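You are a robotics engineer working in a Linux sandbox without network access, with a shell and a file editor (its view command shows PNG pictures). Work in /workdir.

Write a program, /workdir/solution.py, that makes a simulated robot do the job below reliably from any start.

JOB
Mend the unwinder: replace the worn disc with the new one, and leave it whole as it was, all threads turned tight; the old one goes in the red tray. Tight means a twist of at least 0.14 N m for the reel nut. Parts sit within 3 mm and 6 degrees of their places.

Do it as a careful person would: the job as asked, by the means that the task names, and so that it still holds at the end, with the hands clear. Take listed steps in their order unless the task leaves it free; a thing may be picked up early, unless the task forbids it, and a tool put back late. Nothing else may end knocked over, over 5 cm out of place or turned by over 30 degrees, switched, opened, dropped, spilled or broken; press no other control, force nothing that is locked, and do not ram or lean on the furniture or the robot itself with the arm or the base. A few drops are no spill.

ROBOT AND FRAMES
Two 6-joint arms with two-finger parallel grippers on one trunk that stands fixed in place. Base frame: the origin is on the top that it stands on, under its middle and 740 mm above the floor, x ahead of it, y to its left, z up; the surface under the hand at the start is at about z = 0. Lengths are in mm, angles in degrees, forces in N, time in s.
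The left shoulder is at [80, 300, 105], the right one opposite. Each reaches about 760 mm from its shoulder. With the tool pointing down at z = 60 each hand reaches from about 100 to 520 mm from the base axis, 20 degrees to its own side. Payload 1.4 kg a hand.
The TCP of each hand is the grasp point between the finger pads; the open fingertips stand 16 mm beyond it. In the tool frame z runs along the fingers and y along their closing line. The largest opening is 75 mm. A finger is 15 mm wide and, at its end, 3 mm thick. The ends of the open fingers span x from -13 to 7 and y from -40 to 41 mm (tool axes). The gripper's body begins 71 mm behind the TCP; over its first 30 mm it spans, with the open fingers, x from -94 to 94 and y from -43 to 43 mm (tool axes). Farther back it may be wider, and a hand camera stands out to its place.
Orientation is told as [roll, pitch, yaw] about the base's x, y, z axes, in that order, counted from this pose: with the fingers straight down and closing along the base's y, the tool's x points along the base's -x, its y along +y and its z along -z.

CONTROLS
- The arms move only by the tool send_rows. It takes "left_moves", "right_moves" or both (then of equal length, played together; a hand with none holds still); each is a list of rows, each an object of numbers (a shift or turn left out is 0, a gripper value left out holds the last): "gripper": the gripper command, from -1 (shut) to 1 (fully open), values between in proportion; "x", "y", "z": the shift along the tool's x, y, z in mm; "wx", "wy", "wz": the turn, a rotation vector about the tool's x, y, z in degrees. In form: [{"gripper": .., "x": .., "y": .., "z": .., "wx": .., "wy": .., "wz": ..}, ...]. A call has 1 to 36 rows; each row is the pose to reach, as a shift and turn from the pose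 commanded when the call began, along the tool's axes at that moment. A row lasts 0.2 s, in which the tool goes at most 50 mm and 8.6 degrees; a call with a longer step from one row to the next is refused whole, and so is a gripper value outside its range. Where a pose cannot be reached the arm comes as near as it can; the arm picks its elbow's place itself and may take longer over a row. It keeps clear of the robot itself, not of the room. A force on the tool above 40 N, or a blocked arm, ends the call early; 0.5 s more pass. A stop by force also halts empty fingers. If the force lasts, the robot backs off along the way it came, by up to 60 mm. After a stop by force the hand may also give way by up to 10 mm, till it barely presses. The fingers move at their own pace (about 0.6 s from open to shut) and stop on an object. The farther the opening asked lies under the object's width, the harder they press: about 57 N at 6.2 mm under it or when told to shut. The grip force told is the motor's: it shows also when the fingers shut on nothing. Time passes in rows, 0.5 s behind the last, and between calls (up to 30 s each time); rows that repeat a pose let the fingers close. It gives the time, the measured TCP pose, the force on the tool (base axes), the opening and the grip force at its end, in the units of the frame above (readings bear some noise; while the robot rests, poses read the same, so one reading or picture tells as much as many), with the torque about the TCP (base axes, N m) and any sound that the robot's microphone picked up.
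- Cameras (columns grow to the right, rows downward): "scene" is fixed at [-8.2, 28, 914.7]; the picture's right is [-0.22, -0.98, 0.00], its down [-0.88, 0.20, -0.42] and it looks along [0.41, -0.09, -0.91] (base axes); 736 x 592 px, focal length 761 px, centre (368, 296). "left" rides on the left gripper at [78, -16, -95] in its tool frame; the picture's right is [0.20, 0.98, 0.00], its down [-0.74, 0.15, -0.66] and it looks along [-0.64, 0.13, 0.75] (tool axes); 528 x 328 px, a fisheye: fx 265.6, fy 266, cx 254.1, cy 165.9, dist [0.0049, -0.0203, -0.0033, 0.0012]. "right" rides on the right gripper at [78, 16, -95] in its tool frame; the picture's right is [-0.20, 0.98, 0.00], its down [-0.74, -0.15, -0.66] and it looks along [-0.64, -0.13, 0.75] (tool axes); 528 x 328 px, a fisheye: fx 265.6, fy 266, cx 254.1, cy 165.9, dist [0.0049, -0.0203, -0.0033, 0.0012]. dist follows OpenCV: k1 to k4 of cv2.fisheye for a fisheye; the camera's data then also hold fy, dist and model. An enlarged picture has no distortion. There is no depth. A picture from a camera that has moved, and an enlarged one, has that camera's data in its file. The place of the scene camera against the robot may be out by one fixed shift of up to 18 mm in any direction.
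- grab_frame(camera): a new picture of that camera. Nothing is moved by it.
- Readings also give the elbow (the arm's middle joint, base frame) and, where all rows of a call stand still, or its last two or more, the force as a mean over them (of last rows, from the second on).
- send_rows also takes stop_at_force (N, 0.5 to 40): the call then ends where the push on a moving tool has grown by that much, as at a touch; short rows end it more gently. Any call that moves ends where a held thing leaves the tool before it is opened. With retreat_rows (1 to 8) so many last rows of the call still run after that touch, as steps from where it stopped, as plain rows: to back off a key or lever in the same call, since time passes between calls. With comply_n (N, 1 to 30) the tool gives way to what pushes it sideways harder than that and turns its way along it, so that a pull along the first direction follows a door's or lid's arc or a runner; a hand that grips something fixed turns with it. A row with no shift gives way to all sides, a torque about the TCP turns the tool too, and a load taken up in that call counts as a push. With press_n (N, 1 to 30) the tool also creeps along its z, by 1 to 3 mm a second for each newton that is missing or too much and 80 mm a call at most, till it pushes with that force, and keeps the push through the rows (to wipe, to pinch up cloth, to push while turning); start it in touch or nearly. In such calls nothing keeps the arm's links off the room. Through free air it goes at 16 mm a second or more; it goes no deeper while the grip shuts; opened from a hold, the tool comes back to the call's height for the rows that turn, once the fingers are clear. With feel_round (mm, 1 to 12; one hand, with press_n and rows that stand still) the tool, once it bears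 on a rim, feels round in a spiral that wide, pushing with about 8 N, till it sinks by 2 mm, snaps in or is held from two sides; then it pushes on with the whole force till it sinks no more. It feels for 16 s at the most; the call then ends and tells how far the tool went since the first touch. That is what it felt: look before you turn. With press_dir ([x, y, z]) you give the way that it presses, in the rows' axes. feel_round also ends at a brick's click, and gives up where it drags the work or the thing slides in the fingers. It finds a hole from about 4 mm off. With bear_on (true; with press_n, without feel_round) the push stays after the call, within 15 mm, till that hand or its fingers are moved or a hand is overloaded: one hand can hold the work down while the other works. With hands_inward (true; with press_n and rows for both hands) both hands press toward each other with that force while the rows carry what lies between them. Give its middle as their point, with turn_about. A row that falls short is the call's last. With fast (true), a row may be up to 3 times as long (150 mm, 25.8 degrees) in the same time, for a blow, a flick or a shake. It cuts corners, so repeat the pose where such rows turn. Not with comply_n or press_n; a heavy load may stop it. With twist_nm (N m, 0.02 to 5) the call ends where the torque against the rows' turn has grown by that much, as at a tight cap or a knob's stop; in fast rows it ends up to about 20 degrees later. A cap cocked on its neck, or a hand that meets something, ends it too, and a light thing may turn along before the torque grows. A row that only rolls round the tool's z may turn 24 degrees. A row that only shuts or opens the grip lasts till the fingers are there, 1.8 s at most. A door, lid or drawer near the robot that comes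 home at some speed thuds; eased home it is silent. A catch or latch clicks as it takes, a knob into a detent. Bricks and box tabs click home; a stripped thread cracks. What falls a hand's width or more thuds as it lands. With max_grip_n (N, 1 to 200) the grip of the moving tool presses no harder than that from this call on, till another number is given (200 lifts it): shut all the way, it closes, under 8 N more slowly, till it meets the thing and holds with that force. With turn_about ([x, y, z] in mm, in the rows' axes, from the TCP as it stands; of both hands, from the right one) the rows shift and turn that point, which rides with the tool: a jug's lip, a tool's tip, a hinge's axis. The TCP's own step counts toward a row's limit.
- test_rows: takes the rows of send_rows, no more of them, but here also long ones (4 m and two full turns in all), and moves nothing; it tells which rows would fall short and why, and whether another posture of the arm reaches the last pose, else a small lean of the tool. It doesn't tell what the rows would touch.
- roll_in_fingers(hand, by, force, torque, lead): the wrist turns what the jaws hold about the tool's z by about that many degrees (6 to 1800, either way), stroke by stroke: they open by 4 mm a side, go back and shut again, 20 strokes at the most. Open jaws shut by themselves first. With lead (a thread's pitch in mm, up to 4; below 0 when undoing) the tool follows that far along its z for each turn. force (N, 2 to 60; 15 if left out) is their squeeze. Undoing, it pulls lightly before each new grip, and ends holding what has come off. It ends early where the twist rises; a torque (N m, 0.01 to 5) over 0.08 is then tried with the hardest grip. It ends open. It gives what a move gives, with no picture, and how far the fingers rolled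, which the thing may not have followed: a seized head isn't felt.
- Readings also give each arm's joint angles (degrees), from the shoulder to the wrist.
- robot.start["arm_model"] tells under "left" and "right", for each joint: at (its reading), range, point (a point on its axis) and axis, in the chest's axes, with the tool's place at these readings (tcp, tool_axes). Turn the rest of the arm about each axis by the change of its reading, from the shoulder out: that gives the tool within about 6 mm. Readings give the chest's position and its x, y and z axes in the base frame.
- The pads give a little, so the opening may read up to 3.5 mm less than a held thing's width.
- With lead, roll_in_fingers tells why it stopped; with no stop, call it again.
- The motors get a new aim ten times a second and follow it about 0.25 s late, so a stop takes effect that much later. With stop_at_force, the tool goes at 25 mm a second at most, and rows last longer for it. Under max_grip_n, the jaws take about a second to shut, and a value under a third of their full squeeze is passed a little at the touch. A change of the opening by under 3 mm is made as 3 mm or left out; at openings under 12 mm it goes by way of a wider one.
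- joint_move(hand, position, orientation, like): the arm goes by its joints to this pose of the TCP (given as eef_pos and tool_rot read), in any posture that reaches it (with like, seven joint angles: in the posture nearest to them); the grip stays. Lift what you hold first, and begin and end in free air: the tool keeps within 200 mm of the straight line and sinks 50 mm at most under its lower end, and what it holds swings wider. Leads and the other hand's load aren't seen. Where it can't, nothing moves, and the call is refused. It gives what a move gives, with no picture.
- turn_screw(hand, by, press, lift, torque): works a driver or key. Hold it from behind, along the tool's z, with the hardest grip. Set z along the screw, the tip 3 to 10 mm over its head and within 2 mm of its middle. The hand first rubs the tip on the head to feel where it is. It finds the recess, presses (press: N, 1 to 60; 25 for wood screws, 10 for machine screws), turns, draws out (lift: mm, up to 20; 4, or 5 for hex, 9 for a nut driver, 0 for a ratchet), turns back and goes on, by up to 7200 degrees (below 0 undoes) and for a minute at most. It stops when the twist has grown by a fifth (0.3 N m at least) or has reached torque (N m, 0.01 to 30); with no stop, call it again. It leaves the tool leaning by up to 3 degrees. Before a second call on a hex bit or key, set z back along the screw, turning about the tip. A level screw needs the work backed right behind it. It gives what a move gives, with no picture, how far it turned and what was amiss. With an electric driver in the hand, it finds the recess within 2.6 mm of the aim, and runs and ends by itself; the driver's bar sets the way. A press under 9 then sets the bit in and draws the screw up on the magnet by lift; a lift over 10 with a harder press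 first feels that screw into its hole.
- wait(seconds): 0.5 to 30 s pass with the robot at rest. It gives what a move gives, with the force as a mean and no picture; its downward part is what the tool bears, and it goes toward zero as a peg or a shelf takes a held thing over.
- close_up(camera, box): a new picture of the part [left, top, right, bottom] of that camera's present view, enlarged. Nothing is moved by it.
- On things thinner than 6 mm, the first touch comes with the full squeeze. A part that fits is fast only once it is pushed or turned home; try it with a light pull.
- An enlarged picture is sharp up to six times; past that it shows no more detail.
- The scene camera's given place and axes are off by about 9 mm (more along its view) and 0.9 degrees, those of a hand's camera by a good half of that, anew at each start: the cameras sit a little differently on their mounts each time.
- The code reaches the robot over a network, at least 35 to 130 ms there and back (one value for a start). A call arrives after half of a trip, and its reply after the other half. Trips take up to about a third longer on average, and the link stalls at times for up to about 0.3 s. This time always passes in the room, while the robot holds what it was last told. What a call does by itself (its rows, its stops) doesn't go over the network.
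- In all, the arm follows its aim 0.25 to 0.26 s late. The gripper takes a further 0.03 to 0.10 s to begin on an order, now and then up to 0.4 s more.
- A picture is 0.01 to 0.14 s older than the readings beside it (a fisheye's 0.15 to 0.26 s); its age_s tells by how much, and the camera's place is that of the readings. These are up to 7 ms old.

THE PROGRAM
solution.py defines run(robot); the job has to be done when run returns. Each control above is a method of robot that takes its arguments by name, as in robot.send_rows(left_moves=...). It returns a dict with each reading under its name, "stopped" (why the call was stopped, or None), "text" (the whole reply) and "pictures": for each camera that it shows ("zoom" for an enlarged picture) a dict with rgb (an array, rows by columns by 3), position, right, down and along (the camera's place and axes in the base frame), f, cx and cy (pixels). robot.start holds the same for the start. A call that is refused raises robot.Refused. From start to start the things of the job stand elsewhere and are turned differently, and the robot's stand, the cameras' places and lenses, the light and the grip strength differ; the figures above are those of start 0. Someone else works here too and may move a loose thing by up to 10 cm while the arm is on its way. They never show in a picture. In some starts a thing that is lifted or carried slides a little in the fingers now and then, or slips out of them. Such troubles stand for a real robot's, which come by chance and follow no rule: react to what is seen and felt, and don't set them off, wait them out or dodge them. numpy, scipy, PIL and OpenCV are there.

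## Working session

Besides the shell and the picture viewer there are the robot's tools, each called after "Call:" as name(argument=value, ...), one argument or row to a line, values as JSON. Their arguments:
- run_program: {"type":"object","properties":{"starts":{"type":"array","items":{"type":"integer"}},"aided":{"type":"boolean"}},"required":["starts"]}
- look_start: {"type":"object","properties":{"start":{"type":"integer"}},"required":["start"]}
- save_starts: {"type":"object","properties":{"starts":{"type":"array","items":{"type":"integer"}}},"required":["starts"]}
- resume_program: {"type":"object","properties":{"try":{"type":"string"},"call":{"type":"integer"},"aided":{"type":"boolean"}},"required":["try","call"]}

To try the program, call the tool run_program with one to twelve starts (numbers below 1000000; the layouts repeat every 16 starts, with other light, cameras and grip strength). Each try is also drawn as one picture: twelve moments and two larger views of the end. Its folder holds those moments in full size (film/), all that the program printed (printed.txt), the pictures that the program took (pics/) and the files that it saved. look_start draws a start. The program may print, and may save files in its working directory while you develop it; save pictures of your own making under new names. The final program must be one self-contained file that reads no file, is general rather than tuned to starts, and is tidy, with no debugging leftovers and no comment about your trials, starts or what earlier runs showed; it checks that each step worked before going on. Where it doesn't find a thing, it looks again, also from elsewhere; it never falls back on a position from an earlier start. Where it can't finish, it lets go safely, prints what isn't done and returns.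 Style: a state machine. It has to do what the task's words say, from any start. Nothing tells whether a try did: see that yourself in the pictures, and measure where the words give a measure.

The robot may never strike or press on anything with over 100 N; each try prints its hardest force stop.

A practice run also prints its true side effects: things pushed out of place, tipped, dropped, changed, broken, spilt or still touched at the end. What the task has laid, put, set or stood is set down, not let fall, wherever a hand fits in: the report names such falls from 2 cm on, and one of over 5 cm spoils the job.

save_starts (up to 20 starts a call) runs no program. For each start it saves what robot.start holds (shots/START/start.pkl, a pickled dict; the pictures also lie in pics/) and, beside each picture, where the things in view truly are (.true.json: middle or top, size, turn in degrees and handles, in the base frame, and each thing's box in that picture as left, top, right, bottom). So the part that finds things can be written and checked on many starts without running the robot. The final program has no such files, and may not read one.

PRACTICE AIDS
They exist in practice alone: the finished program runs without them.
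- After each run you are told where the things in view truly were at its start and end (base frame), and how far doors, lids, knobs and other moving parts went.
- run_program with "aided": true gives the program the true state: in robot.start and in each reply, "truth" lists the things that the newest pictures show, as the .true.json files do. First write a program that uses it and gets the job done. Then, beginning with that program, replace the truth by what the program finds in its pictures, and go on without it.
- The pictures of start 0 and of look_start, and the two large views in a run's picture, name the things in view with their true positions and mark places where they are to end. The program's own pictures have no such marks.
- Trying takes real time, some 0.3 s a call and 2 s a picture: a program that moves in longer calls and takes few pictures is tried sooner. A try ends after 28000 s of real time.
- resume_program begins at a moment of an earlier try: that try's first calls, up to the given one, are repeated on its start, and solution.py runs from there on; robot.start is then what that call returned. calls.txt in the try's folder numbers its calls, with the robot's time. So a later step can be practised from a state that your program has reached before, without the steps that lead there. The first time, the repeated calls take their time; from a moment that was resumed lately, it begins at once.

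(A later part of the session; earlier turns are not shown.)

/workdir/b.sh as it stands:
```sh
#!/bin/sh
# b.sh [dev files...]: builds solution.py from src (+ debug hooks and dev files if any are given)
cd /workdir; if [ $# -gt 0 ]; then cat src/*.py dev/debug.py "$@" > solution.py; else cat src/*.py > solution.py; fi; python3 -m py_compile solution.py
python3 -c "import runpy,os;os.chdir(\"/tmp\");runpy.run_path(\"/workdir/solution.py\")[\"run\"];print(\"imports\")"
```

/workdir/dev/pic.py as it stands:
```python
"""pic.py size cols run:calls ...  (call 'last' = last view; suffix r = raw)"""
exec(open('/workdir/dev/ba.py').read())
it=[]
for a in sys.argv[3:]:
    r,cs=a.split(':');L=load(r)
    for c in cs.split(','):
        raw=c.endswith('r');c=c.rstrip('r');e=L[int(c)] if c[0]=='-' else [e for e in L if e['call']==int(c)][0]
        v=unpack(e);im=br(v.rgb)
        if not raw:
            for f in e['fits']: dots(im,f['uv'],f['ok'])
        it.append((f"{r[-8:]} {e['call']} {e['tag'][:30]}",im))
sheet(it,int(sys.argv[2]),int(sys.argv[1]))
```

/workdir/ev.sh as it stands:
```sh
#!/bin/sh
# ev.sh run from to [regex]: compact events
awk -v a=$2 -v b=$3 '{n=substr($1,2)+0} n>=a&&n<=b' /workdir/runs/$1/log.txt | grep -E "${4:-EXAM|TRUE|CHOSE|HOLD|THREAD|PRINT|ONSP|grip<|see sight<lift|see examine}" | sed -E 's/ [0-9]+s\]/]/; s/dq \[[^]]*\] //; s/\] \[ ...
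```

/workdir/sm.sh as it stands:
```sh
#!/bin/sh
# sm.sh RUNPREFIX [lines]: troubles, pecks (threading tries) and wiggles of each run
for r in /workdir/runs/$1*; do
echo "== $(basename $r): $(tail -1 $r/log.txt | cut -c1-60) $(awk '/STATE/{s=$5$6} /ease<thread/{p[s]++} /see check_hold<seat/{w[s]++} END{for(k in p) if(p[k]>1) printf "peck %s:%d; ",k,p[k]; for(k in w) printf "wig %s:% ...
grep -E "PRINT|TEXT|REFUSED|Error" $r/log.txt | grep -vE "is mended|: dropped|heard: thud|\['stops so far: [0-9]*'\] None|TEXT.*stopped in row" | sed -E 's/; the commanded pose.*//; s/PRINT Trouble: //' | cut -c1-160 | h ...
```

Call:
run_program(
  starts=[79,81,82,83,90,106],
  aided=true,
)

```text
start 79: the program ran to its end; ended at 1499 s after 1009 calls; force stops 0; side effects: none; picture: runs/036_start79/film.png
truly, at the start (base frame, mm): unwinder base middle [293.0, 79.0, 59.0], turned -36.0 degrees; new disc middle [419.0, 375.0, 21.0], turned 73.0 degrees; string reel middle [293.0, 79.0, 70.0], turned -36.0 degrees; centring bush middle [293.0, 79.0, 93.0], turned -36.0 degrees; reel nut middle [293.0, 79.0, 112.0], turned -36.0 degrees; red tray top [428.0, -149.0, 4.0], turned 97.0 degrees; spares board middle [419.0, 375.0, 8.0], turned -107.0 degrees; red t-shirt middle [417.0, -444.0, 32.0], its own corners (two of the hem, then the upper outer ends) [[496.0, -440.0, 1.0], [424.0, -448.0, 1.0], [368.0, -346.0, 1.0], [472.0, -521.0, 1.0]], the middle of its top edge [333.0, -422.0, 5.0], 21% lying open; red tray middle [428.0, -149.0, 15.0], turned -83.0 degrees; unwinder leaflet middle [650.0, 47.0, 133.0], turned -96.0 degrees; towel middle [405.0, 679.0, 22.0], its own corners [[314.0, 662.0, 4.0], [368.0, 728.0, 4.0], [354.0, 763.0, 13.0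], [534.0, 588.0, 10.0]], 25% lying open
truly, at the end (base frame, mm): unwinder base middle [293.0, 79.0, 59.0], turned -36.0 degrees; new disc middle [293.0, 79.0, 35.0], turned 85.0 degrees; reel hub middle [293.0, 79.0, 54.0], turned -39.0 degrees; string reel middle [293.0, 79.0, 70.0], turned -36.0 degrees; centring bush middle [293.0, 79.0, 92.0], turned -39.0 degrees; reel nut middle [293.0, 79.0, 111.0], turned 81.0 degrees; worn disc middle [427.0, -151.0, 9.0], turned -112.0 degrees; red tray top [428.0, -149.0, 4.0], turned 97.0 degrees; red t-shirt middle [417.0, -444.0, 32.0], its own corners (two of the hem, then the upper outer ends) [[496.0, -440.0, 1.0], [424.0, -448.0, 1.0], [368.0, -346.0, 1.0], [472.0, -521.0, 1.0]], the middle of its top edge [333.0, -422.0, 5.0], 21% lying open; spares board middle [419.0, 375.0, 8.0], turned -107.0 degrees; red tray middle [428.0, -149.0, 15.0], turned -83.0 degrees; towel middle [405.0, 679.0, 22.0], its own corners [[314.0, 662.0, 4.0], [368.0, 728.0, 4.0], [354.0, 763.0, 13.0], [534.0, 588.0, 10.0]], 25% lying open

start 81: the program ran to its end; ended at 1611 s after 1046 calls; force stops 0; side effects: none; picture: runs/036_start81/film.png
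truly, at the start (base frame, mm): unwinder base middle [290.0, 98.0, 59.0], turned -118.0 degrees; new disc middle [422.0, 391.0, 21.0], turned 92.0 degrees; string reel middle [290.0, 98.0, 70.0], turned -118.0 degrees; centring bush middle [290.0, 98.0, 93.0], turned -118.0 degrees; reel nut middle [290.0, 98.0, 112.0], turned -118.0 degrees; red tray top [377.0, -103.0, 4.0], turned 116.0 degrees; spares board middle [422.0, 391.0, 8.0], turned -88.0 degrees; red t-shirt middle [417.0, -444.0, 32.0], its own corners (two of the hem, then the upper outer ends) [[496.0, -440.0, 1.0], [424.0, -448.0, 1.0], [368.0, -346.0, 1.0], [472.0, -521.0, 1.0]], the middle of its top edge [333.0, -422.0, 5.0], 21% lying open; red tray middle [377.0, -103.0, 15.0], turned -64.0 degrees; unwinder leaflet middle [624.0, 126.0, 133.0], turned -86.0 degrees; towel middle [405.0, 679.0, 22.0], its own corners [[314.0, 662.0, 4.0], [368.0, 728.0, 4.0], [354.0, 763.0, 13.0], [534.0, 588.0, 10.0]], 25% lying open
truly, at the end (base frame, mm): unwinder base middle [290.0, 98.0, 59.0], turned -118.0 degrees; new disc middle [290.0, 98.0, 35.0], turned 68.0 degrees; reel hub middle [290.0, 99.0, 54.0], turned -113.0 degrees; string reel middle [290.0, 98.0, 70.0], turned -119.0 degrees; centring bush middle [291.0, 99.0, 92.0], turned -114.0 degrees; reel nut middle [290.0, 98.0, 111.0], turned 166.0 degrees; worn disc middle [384.0, -100.0, 9.0], turned -168.0 degrees; red tray top [377.0, -103.0, 4.0], turned 116.0 degrees; red t-shirt middle [417.0, -444.0, 32.0], its own corners (two of the hem, then the upper outer ends) [[496.0, -440.0, 1.0], [424.0, -448.0, 1.0], [368.0, -346.0, 1.0], [472.0, -521.0, 1.0]], the middle of its top edge [333.0, -422.0, 5.0], 21% lying open; spares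 board middle [422.0, 391.0, 8.0], turned -88.0 degrees; red tray middle [377.0, -103.0, 15.0], turned -64.0 degrees; towel middle [405.0, 679.0, 22.0], its own corners [[314.0, 662.0, 4.0], [368.0, 728.0, 4.0], [354.0, 763.0, 13.0], [534.0, 588.0, 10.0]], 25% lying open; unwinder leaflet middle [624.0, 126.0, 133.0], turned -86.0 degrees

start 82: the program ran to its end; ended at 3583 s after 1434 calls; force stops 1, the hardest at 40 N; side effects: none; picture: runs/036_start82/film.png
truly, at the start (base frame, mm): unwinder base middle [293.0, 83.0, 59.0], turned -143.0 degrees; new disc middle [386.0, 301.0, 21.0], turned 107.0 degrees; string reel middle [293.0, 83.0, 70.0], turned -143.0 degrees; centring bush middle [293.0, 83.0, 93.0], turned -143.0 degrees; reel nut middle [293.0, 83.0, 112.0], turned -143.0 degrees; red tray top [388.0, -259.0, 4.0], turned 83.0 degrees; spares board middle [386.0, 301.0, 8.0], turned -73.0 degrees; red tray middle [388.0, -259.0, 15.0], turned -97.0 degrees; red t-shirt middle [367.0, -544.0, 32.0], its own corners (two of the hem, then the upper outer ends) [[446.0, -540.0, 1.0], [374.0, -548.0, 1.0], [318.0, -446.0, 1.0], [422.0, -621.0, 1.0]], the middle of its top edge [283.0, -522.0, 5.0], 21% lying open; towel middle [355.0, 579.0, 22.0], its own corners [[264.0, 562.0, 4.0], [318.0, 628.0, 4.0], [304.0, 663.0, 13.0], [484.0, 488.0, 10.0]], 25% lying open; unwinder leaflet middle [595.0, 12.0, 133.0], turned -90.0 degrees
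truly, at the end (base frame, mm): unwinder base middle [293.0, 83.0, 59.0], turned -143.0 degrees; new disc middle [293.0, 83.0, 35.0], turned 66.0 degrees; reel hub middle [292.0, 84.0, 55.0], turned -145.0 degrees; string reel middle [293.0, 84.0, 70.0], turned -144.0 degrees; centring bush middle [292.0, 83.0, 93.0], turned -177.0 degrees; reel nut middle [290.0, 515.0, 15.0], turned -119.0 degrees; worn disc middle [389.0, -261.0, 9.0], turned 148.0 degrees; red tray top [392.0, -260.0, 4.0], turned 84.0 degrees; spares board middle [386.0, 301.0, 8.0], turned -73.0 degrees; red tray middle [392.0, -260.0, 15.0], turned -96.0 degrees; red t-shirt middle [367.0, -544.0, 32.0], its own corners (two of the hem, then the upper outer ends) [[446.0, -540.0, 1.0], [374.0, -548.0, 1.0], [318.0, -446.0, 1.0], [422.0, -621.0, 1.0]], the middle of its top edge [283.0, -522.0, 5.0], 21% lying open; towel middle [356.0, 580.0, 21.0], its own corners [[257.0, 558.0, 3.0], [314.0, 632.0, 4.0], [305.0, 663.0, 13.0], [484.0, 488.0, 10.0]], 26% lying open

start 83: the program ran to its end; ended at 1408 s after 910 calls; force stops 0; side effects: none; picture: runs/036_start83/film.png
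truly, at the start (base frame, mm): unwinder base middle [297.0, -123.0, 59.0], turned -79.0 degrees; new disc middle [303.0, 182.0, 21.0], turned 66.0 degrees; string reel middle [297.0, -123.0, 70.0], turned -79.0 degrees; centring bush middle [297.0, -123.0, 93.0], turned -79.0 degrees; reel nut middle [297.0, -123.0, 112.0], turned -79.0 degrees; red tray top [290.0, -332.0, 4.0], turned 66.0 degrees; red tray middle [290.0, -332.0, 15.0], turned -114.0 degrees; spares board middle [303.0, 182.0, 8.0], turned -114.0 degrees; towel middle [305.0, 479.0, 22.0], its own corners [[214.0, 462.0, 4.0], [268.0, 528.0, 4.0], [254.0, 563.0, 13.0], [434.0, 388.0, 10.0]], 25% lying open; unwinder leaflet middle [520.0, -76.0, 133.0], turned -89.0 degrees; red t-shirt middle [317.0, -644.0, 32.0], its own corners (two of the hem, then the upper outer ends) [[396.0, -640.0, 1.0], [324.0, -648.0, 1.0], [268.0, -546.0, 1.0], [372.0, -721.0, 1.0]], the middle of its top edge [233.0, -622.0, 5.0], 21% lying open
truly, at the end (base frame, mm): unwinder base middle [297.0, -123.0, 59.0], turned -79.0 degrees; new disc middle [297.0, -124.0, 34.0], turned 30.0 degrees; string reel middle [297.0, -124.0, 70.0], turned -77.0 degrees; centring bush middle [297.0, -124.0, 92.0], turned -77.0 degrees; reel nut middle [297.0, -123.0, 111.0], turned -107.0 degrees; worn disc middle [289.0, -333.0, 9.0], turned -106.0 degrees; red tray top [289.0, -332.0, 4.0], turned 65.0 degrees; red tray middle [289.0, -332.0, 15.0], turned -115.0 degrees; towel middle [305.0, 479.0, 22.0], its own corners [[214.0, 462.0, 4.0], [268.0, 528.0, 4.0], [254.0, 563.0, 13.0], [434.0, 388.0, 10.0]], 25% lying open; spares board middle [303.0, 182.0, 8.0], turned -114.0 degrees; red t-shirt middle [317.0, -644.0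, 32.0], its own corners (two of the hem, then the upper outer ends) [[396.0, -640.0, 1.0], [324.0, -648.0, 1.0], [268.0, -546.0, 1.0], [372.0, -721.0, 1.0]], the middle of its top edge [233.0, -622.0, 5.0], 21% lying open; unwinder leaflet middle [520.0, -76.0, 133.0], turned -89.0 degrees

start 90: the program ran to its end; ended at 1430 s after 1013 calls; force stops 0; side effects: none; picture: runs/036_start90/film.png
truly, at the start (base frame, mm): unwinder base middle [317.0, 3.0, 59.0], turned -62.0 degrees; new disc middle [240.0, 272.0, 21.0], turned 83.0 degrees; string reel middle [317.0, 3.0, 70.0], turned -62.0 degrees; centring bush middle [317.0, 3.0, 93.0], turned -62.0 degrees; reel nut middle [317.0, 3.0, 112.0], turned -62.0 degrees; red tray top [291.0, -269.0, 4.0], turned 115.0 degrees; red tray middle [291.0, -269.0, 15.0], turned -65.0 degrees; spares board middle [240.0, 272.0, 8.0], turned -97.0 degrees; unwinder leaflet middle [527.0, 37.0, 133.0], turned -90.0 degrees; red t-shirt middle [267.0, -544.0, 32.0], its own corners (two of the hem, then the upper outer ends) [[346.0, -540.0, 1.0], [274.0, -548.0, 1.0], [218.0, -446.0, 1.0], [322.0, -621.0, 1.0]], the middle of its top edge [183.0, -522.0, 5.0], 21% lying open; towel middle [255.0, 579.0, 22.0], its own corners [[164.0, 562.0, 4.0], [218.0, 628.0, 4.0], [204.0, 663.0, 13.0], [384.0, 488.0, 10.0]], 25% lying open
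truly, at the end (base frame, mm): unwinder base middle [317.0, 3.0, 59.0], turned -62.0 degrees; new disc middle [317.0, 3.0, 34.0], turned 3.0 degrees; reel hub middle [317.0, 4.0, 54.0], turned -88.0 degrees; string reel middle [317.0, 4.0, 70.0], turned -63.0 degrees; centring bush middle [317.0, 3.0, 92.0], turned -63.0 degrees; reel nut middle [317.0, 3.0, 111.0], turned 52.0 degrees; worn disc middle [302.0, -270.0, 9.0], turned -99.0 degrees; red tray top [293.0, -269.0, 4.0], turned 116.0 degrees; red tray middle [293.0, -269.0, 15.0], turned -64.0 degrees; spares board middle [240.0, 272.0, 8.0], turned -97.0 degrees; red t-shirt middle [267.0, -544.0, 32.0], its own corners (two of the hem, then the upper outer ends) [[346.0, -540.0, 1.0], [274.0, -548.0, 1.0], [218.0, -446.0, 1.0], [322.0, -621.0, 1.0]], the middle of its top edge [183.0, -522.0, 5.0], 21% lying open; towel middle [255.0, 579.0, 22.0], its own corners [[164.0, 562.0, 4.0], [218.0, 628.0, 4.0], [204.0, 663.0, 13.0], [384.0, 488.0, 10.0]], 25% lying open; unwinder leaflet middle [527.0, 37.0, 133.0], turned -90.0 degrees

start 106: the program ran to its end; ended at 1762 s after 1122 calls; force stops 0; side effects: none; picture: runs/036_start106/film.png
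truly, at the start (base frame, mm): unwinder base middle [317.0, 3.0, 59.0], turned -62.0 degrees; new disc middle [240.0, 272.0, 21.0], turned 83.0 degrees; string reel middle [317.0, 3.0, 70.0], turned -62.0 degrees; centring bush middle [317.0, 3.0, 93.0], turned -62.0 degrees; reel nut middle [317.0, 3.0, 112.0], turned -62.0 degrees; red tray top [291.0, -269.0, 4.0], turned 115.0 degrees; red tray middle [291.0, -269.0, 15.0], turned -65.0 degrees; spares board middle [240.0, 272.0, 8.0], turned -97.0 degrees; unwinder leaflet middle [527.0, 37.0, 133.0], turned -90.0 degrees; red t-shirt middle [267.0, -544.0, 32.0], its own corners (two of the hem, then the upper outer ends) [[346.0, -540.0, 1.0], [274.0, -548.0, 1.0], [218.0, -446.0, 1.0], [322.0, -621.0, 1.0]], the middle of its top edge [183.0, -522.0, 5.0], 21% lying open; towel middle [255.0, 579.0, 22.0], its own corners [[164.0, 562.0, 4.0], [218.0, 628.0, 4.0], [204.0, 663.0, 13.0], [384.0, 488.0, 10.0]], 25% lying open
truly, at the end (base frame, mm): unwinder base middle [317.0, 3.0, 59.0], turned -62.0 degrees; new disc middle [317.0, 3.0, 34.0], turned 2.0 degrees; reel hub middle [316.0, 3.0, 54.0], turned -65.0 degrees; string reel middle [317.0, 3.0, 70.0], turned -63.0 degrees; centring bush middle [317.0, 3.0, 92.0], turned -61.0 degrees; reel nut middle [317.0, 3.0, 111.0], turned 150.0 degrees; worn disc middle [300.0, -269.0, 9.0], turned -80.0 degrees; red tray top [296.0, -268.0, 4.0], turned 115.0 degrees; red tray middle [296.0, -268.0, 15.0], turned -65.0 degrees; spares board middle [240.0, 272.0, 8.0], turned -97.0 degrees; red t-shirt middle [267.0, -544.0, 32.0], its own corners (two of the hem, then the upper outer ends) [[346.0, -540.0, 1.0], [274.0, -548.0, 1.0], [218.0, -446.0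, 1.0], [322.0, -621.0, 1.0]], the middle of its top edge [183.0, -522.0, 5.0], 21% lying open; towel middle [255.0, 579.0, 22.0], its own corners [[164.0, 562.0, 4.0], [218.0, 628.0, 4.0], [204.0, 663.0, 13.0], [384.0, 488.0, 10.0]], 25% lying open; unwinder leaflet middle [527.0, 37.0, 133.0], turned -90.0 degrees
```

```bash
cd /workdir; ./b.sh; ./sm.sh 036 16 | cut -c1-130; ./ev.sh 036_start82 300 1500 'EXAM.*nut|CHOSE best.*w 30|HOLD.*nut|TRUE reel nut' | grep -v None | tail -32 | cut -c1-100
```

```text
imports
== 036_start106: [1122 1762s] END real 3211 peck reelnut:3; wig centringbush:1; wig reelreal:1;  TW 0.29 0.28 0.31 0.36 fr 0.054 N
[311 429s] PRINT INJECTED reel nut [320.  -3. 156.] travel<rise<draw_off
[358 558s] PRINT INJECTED reel nut [364. 267. 101.] travel<set_down<park
== 036_start79: [1009 1499s] END real 2570  TW 0.25 0.23 0.28 0.32 fr 0.025 NUT 102.53
[474 675s] PRINT INJECTED new disc [425. 389. 163.] travel<rise<lift
[548 819s] PRINT INJECTED reel hub [322. 145. 173.] travel<thread<fit
== 036_start81: [1046 1611s] END real 2708 peck reelnut:3; wig reelreal:1;  TW 0.25 0.26 0.27 0.34 fr 0.024 NUT 104.18
[258 348s] PRINT INJECTED reel nut [289.  96. 158.] ease<draw_off<unscrew
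[375 590s] the left arm was stopped: stopped in row 12 (left hand): the held thing left the tool
[446 677s] the left arm was stopped: stopped in row 12 (left hand): the held thing left the tool
[625 968s] PRINT INJECTED reel [149.  -7. 153.] travel<rise<lift
== 036_start82: [1434 3583s] END real 5480  TW fr  NUT 110.19
[268 370s] PRINT INJECTED reel nut [194. 499. 162.] travel<set_down<park
[325 485s] PRINT INJECTED centring bush [288. 412. 172.] travel<set_down<park
[646 1094s] the left arm was stopped: stopped in row 1 (left hand): the force on the tool passed its limit at 40 N (the readings a
[647 1095s]   TEXT wait ['stops so far: 1, the hardest at 40 N'] None
[648 1096s]   TEXT wait ['stops so far: 1, the hardest at 40 N'] None
[649 1097s]   TEXT wait ['stops so far: 1, the hardest at 40 N'] None
[650 1098s]   TEXT send_rows ['stops so far: 1, the hardest at 40 N'] None
[651 1098s]   TEXT send_rows ['stops so far: 1, the hardest at 40 N'] None
[652 1104s]   TEXT send_rows ['stops so far: 1, the hardest at 40 N'] None
[653 1105s]   TEXT send_rows ['stops so far: 1, the hardest at 40 N'] None
[654 1106s]   TEXT joint_move ['stops so far: 1, the hardest at 40 N'] None
[656 1107s]   TEXT send_rows ['stops so far: 1, the hardest at 40 N'] None
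[657 1108s]   TEXT wait ['stops so far: 1, the hardest at 40 N'] None
[658 1110s]   TEXT wait ['stops so far: 1, the hardest at 40 N'] None
[659 1110s] the reel nut is not where it was.
[660 1119s]   TEXT send_rows ['stops so far: 1, the hardest at 40 N'] None
== 036_start83: [910 1408s] END real 2491 wig reelreal:1;  TW 0.25 0.28 0.27 0.34 fr 0.029 NUT 103.43
[258 368s] PRINT INJECTED reel nut [ 284. -125.  162.] travel<rise<draw_off
[303 490s] PRINT INJECTED reel nut [ 351. -251.  164.] travel<set_down<park
== 036_start90: [1013 1430s] END real 2744  TW 0.27 0.28 0.31 0.34 fr 0.045 NUT 102.39
[426 576s] PRINT INJECTED reel hub [334. 107. 169.] travel<set_down<park
[632] CHOSE best_grasp l yaw 0 lean 20 w 30 cost 0 at [296.7 529.8 8.5]
[636] EXAM l reel nut [296.7 529.8] -> (([298.3, 529.7, 14.1]), 1, -57)
[636] TRUE reel nut [285, 523, 15] tilt 1 [5, 24]
[637] CHOSE best_grasp l yaw 0 lean 20 w 30 cost 0 at [298.3 529.8 7.1]
[655] CHOSE best_grasp l yaw -40 lean 20 w 30 cost 4 at [298.3 529.8 7.1]
```

```bash
cd /workdir && awk '{n=substr($1,2)+0} (n>=636&&n<=659)||(n>=275&&n<=290)' runs/036_start82/log.txt | grep -vE "stops so far: 1, the hardest at 40 N'\] None|travel|recover" | sed -E 's/dq \[[^]]*\] //; s/ +/ /g' | cut -c1-150; grep PRINT runs/036_start82/log.txt | tail -4 | cut -c1-120;python3 dev/pic.py 280 4 036_start82:636,641,659,668 2>&1 | tail -1
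```

```text
[278 379s] see examine<find_missing<park q=1.00 n=20 at [281.4 497.1 36.6] off [88.8 1.7 28.2] [-14.1 4.5 0.6]
[278 379s] EXAM l reel nut [193.6 498.3] -> None
[281 393s] see examine<find_missing<park q=0.65 n=136 at [297.8 526. 5.9] off [ 78. -23.3 -2.1] [-3.4 0.9 0.1]
[281 393s] EXAM l reel nut [220. 550.] -> None
[284 406s] EXAM l reel nut [220. 440.] -> None
[287 408s] see examine<find_missing<park q=0.00 n=9 at [ -0.4 477.8 16.4] off [-113.3 -73.7 7.9] [ 7. -14. 0.]
[287 408s] EXAM l reel nut [110. 550.] -> None
[636 1060s] see examine<pick_up<fetch q=0.75 n=136 at [298.2 529.8 2.1] off [ 1.6 -0.1 -5.9] [0.6 0.4 0.1]
[636 1060s] EXAM l reel nut [296.7 529.8] -> (array([298.3, 529.7, 14.1]), 1, -57)
[636 1060s] TRUE reel nut [285.0, 523.0, 15.0] [32.0, 32.0, 18.0] yaw -113.0 tilt 1 [5.0, 24.0]
[637 1060s] CHOSE best_grasp<pick_up<fetch l yaw 0 lean 20 w 30 cost 0 at [298.3 529.8 7.1]
[639 1077s] l ease<lift<pick_up p [296.9 529.1 50. ] miss [0.5 1.2 1.6] [-0.1 0.1 0. ] F [ 0.4 0.7 -0.1] Mz -0.01 w 75.0 0.0
[641 1078s] see sight<lift<pick_up q=0.81 n=136 at [298. 525.9 7.4] off [-0.2 -4. 5.3] [ 0.1 -0.3 -0. ]
[642 1082s] l ease<settle<close_on p [298. 524.5 31. ] miss [1.9 0.6 2.6] [-0.1 -0.4 -0. ] F [1. 0.6 0. ] Mz -0.02 w 47.9 0.1
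[643 1086s] l ease<settle<close_on p [297.8 524.3 29.3] miss [1.7 0.4 0.9] [ 0.1 -0.4 0. ] F [-1.2 -0.3 0.1] Mz -0.03 w 47.9 0.1
[644 1089s] l ease<settle<close_on p [297.8 524.3 28.8] miss [1.6 0.4 0.4] [ 0.2 -0.3 -0.3] F [ 0.5 0. -0.7] Mz -0.01 w 47.9 0.1
[645 1093s] l ease<settle<close_on p [297.4 524. 29.3] miss [1.2 0.1 0.8] [-0.1 -0.1 -0.1] F [1.1 0.3 0.7] Mz -0.03 w 47.9 0.2
[646 1094s] TEXT send_rows ['stops so far: 1, the hardest at 40 N', 'stopped in row 1 (left hand): the force on the tool passed its limit at 40 N (the
[646 1094s] PRINT Trouble: the left arm was stopped: stopped in row 1 (left hand): the force on the tool passed its limit at 40 N (the readings are fr
[654 1106s] STATE fit reel nut real 1925
[655 1106s] CHOSE best_grasp<pick_up<fetch l yaw -40 lean 20 w 30 cost 4 at [298.3 529.8 7.1]
[659 1110s] see examine<pick_up<fetch q=0.51 n=136 at [303. 518.3 6. ] off [ 4.7 -11.6 -2. ] [ 0.7 0. -0.4]
[659 1110s] EXAM l reel nut [298.3 529.7] -> None
[659 1110s] PRINT Trouble: the reel nut is not where it was.
[659 1110s] PRINT Trouble: the reel nut is not where it was.
[1043 2319s] PRINT Trouble: the reel nut is nowhere to be seen.
[1428 3563s] PRINT Trouble: the reel nut is nowhere to be seen.
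[1434 3583s] PRINT Not done: fit the reel nut; tighten the reel nut; inspect.
```

```bash
cd /workdir && python3 dev/pic.py 300 3 036_start82:636,641r,659
```

```text
(no output)
```

View /workdir/pics/a.png

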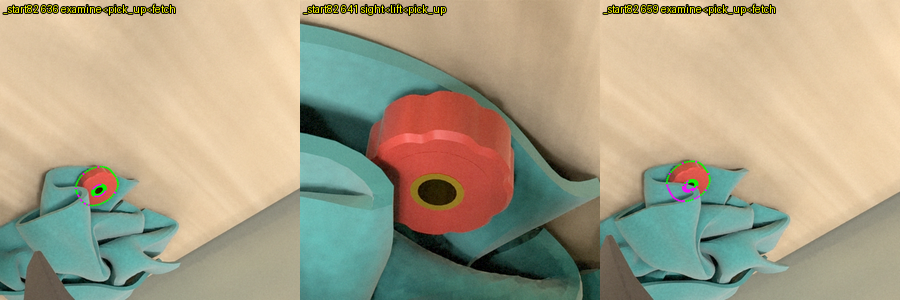

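```bash
cd /workdir && cat src/*.py | cmp - solution.py && echo final-build && python3 dev/lint.py; cp solution.py final_v2.py; awk 'length>100' solution.py
```

```text
final-build
```

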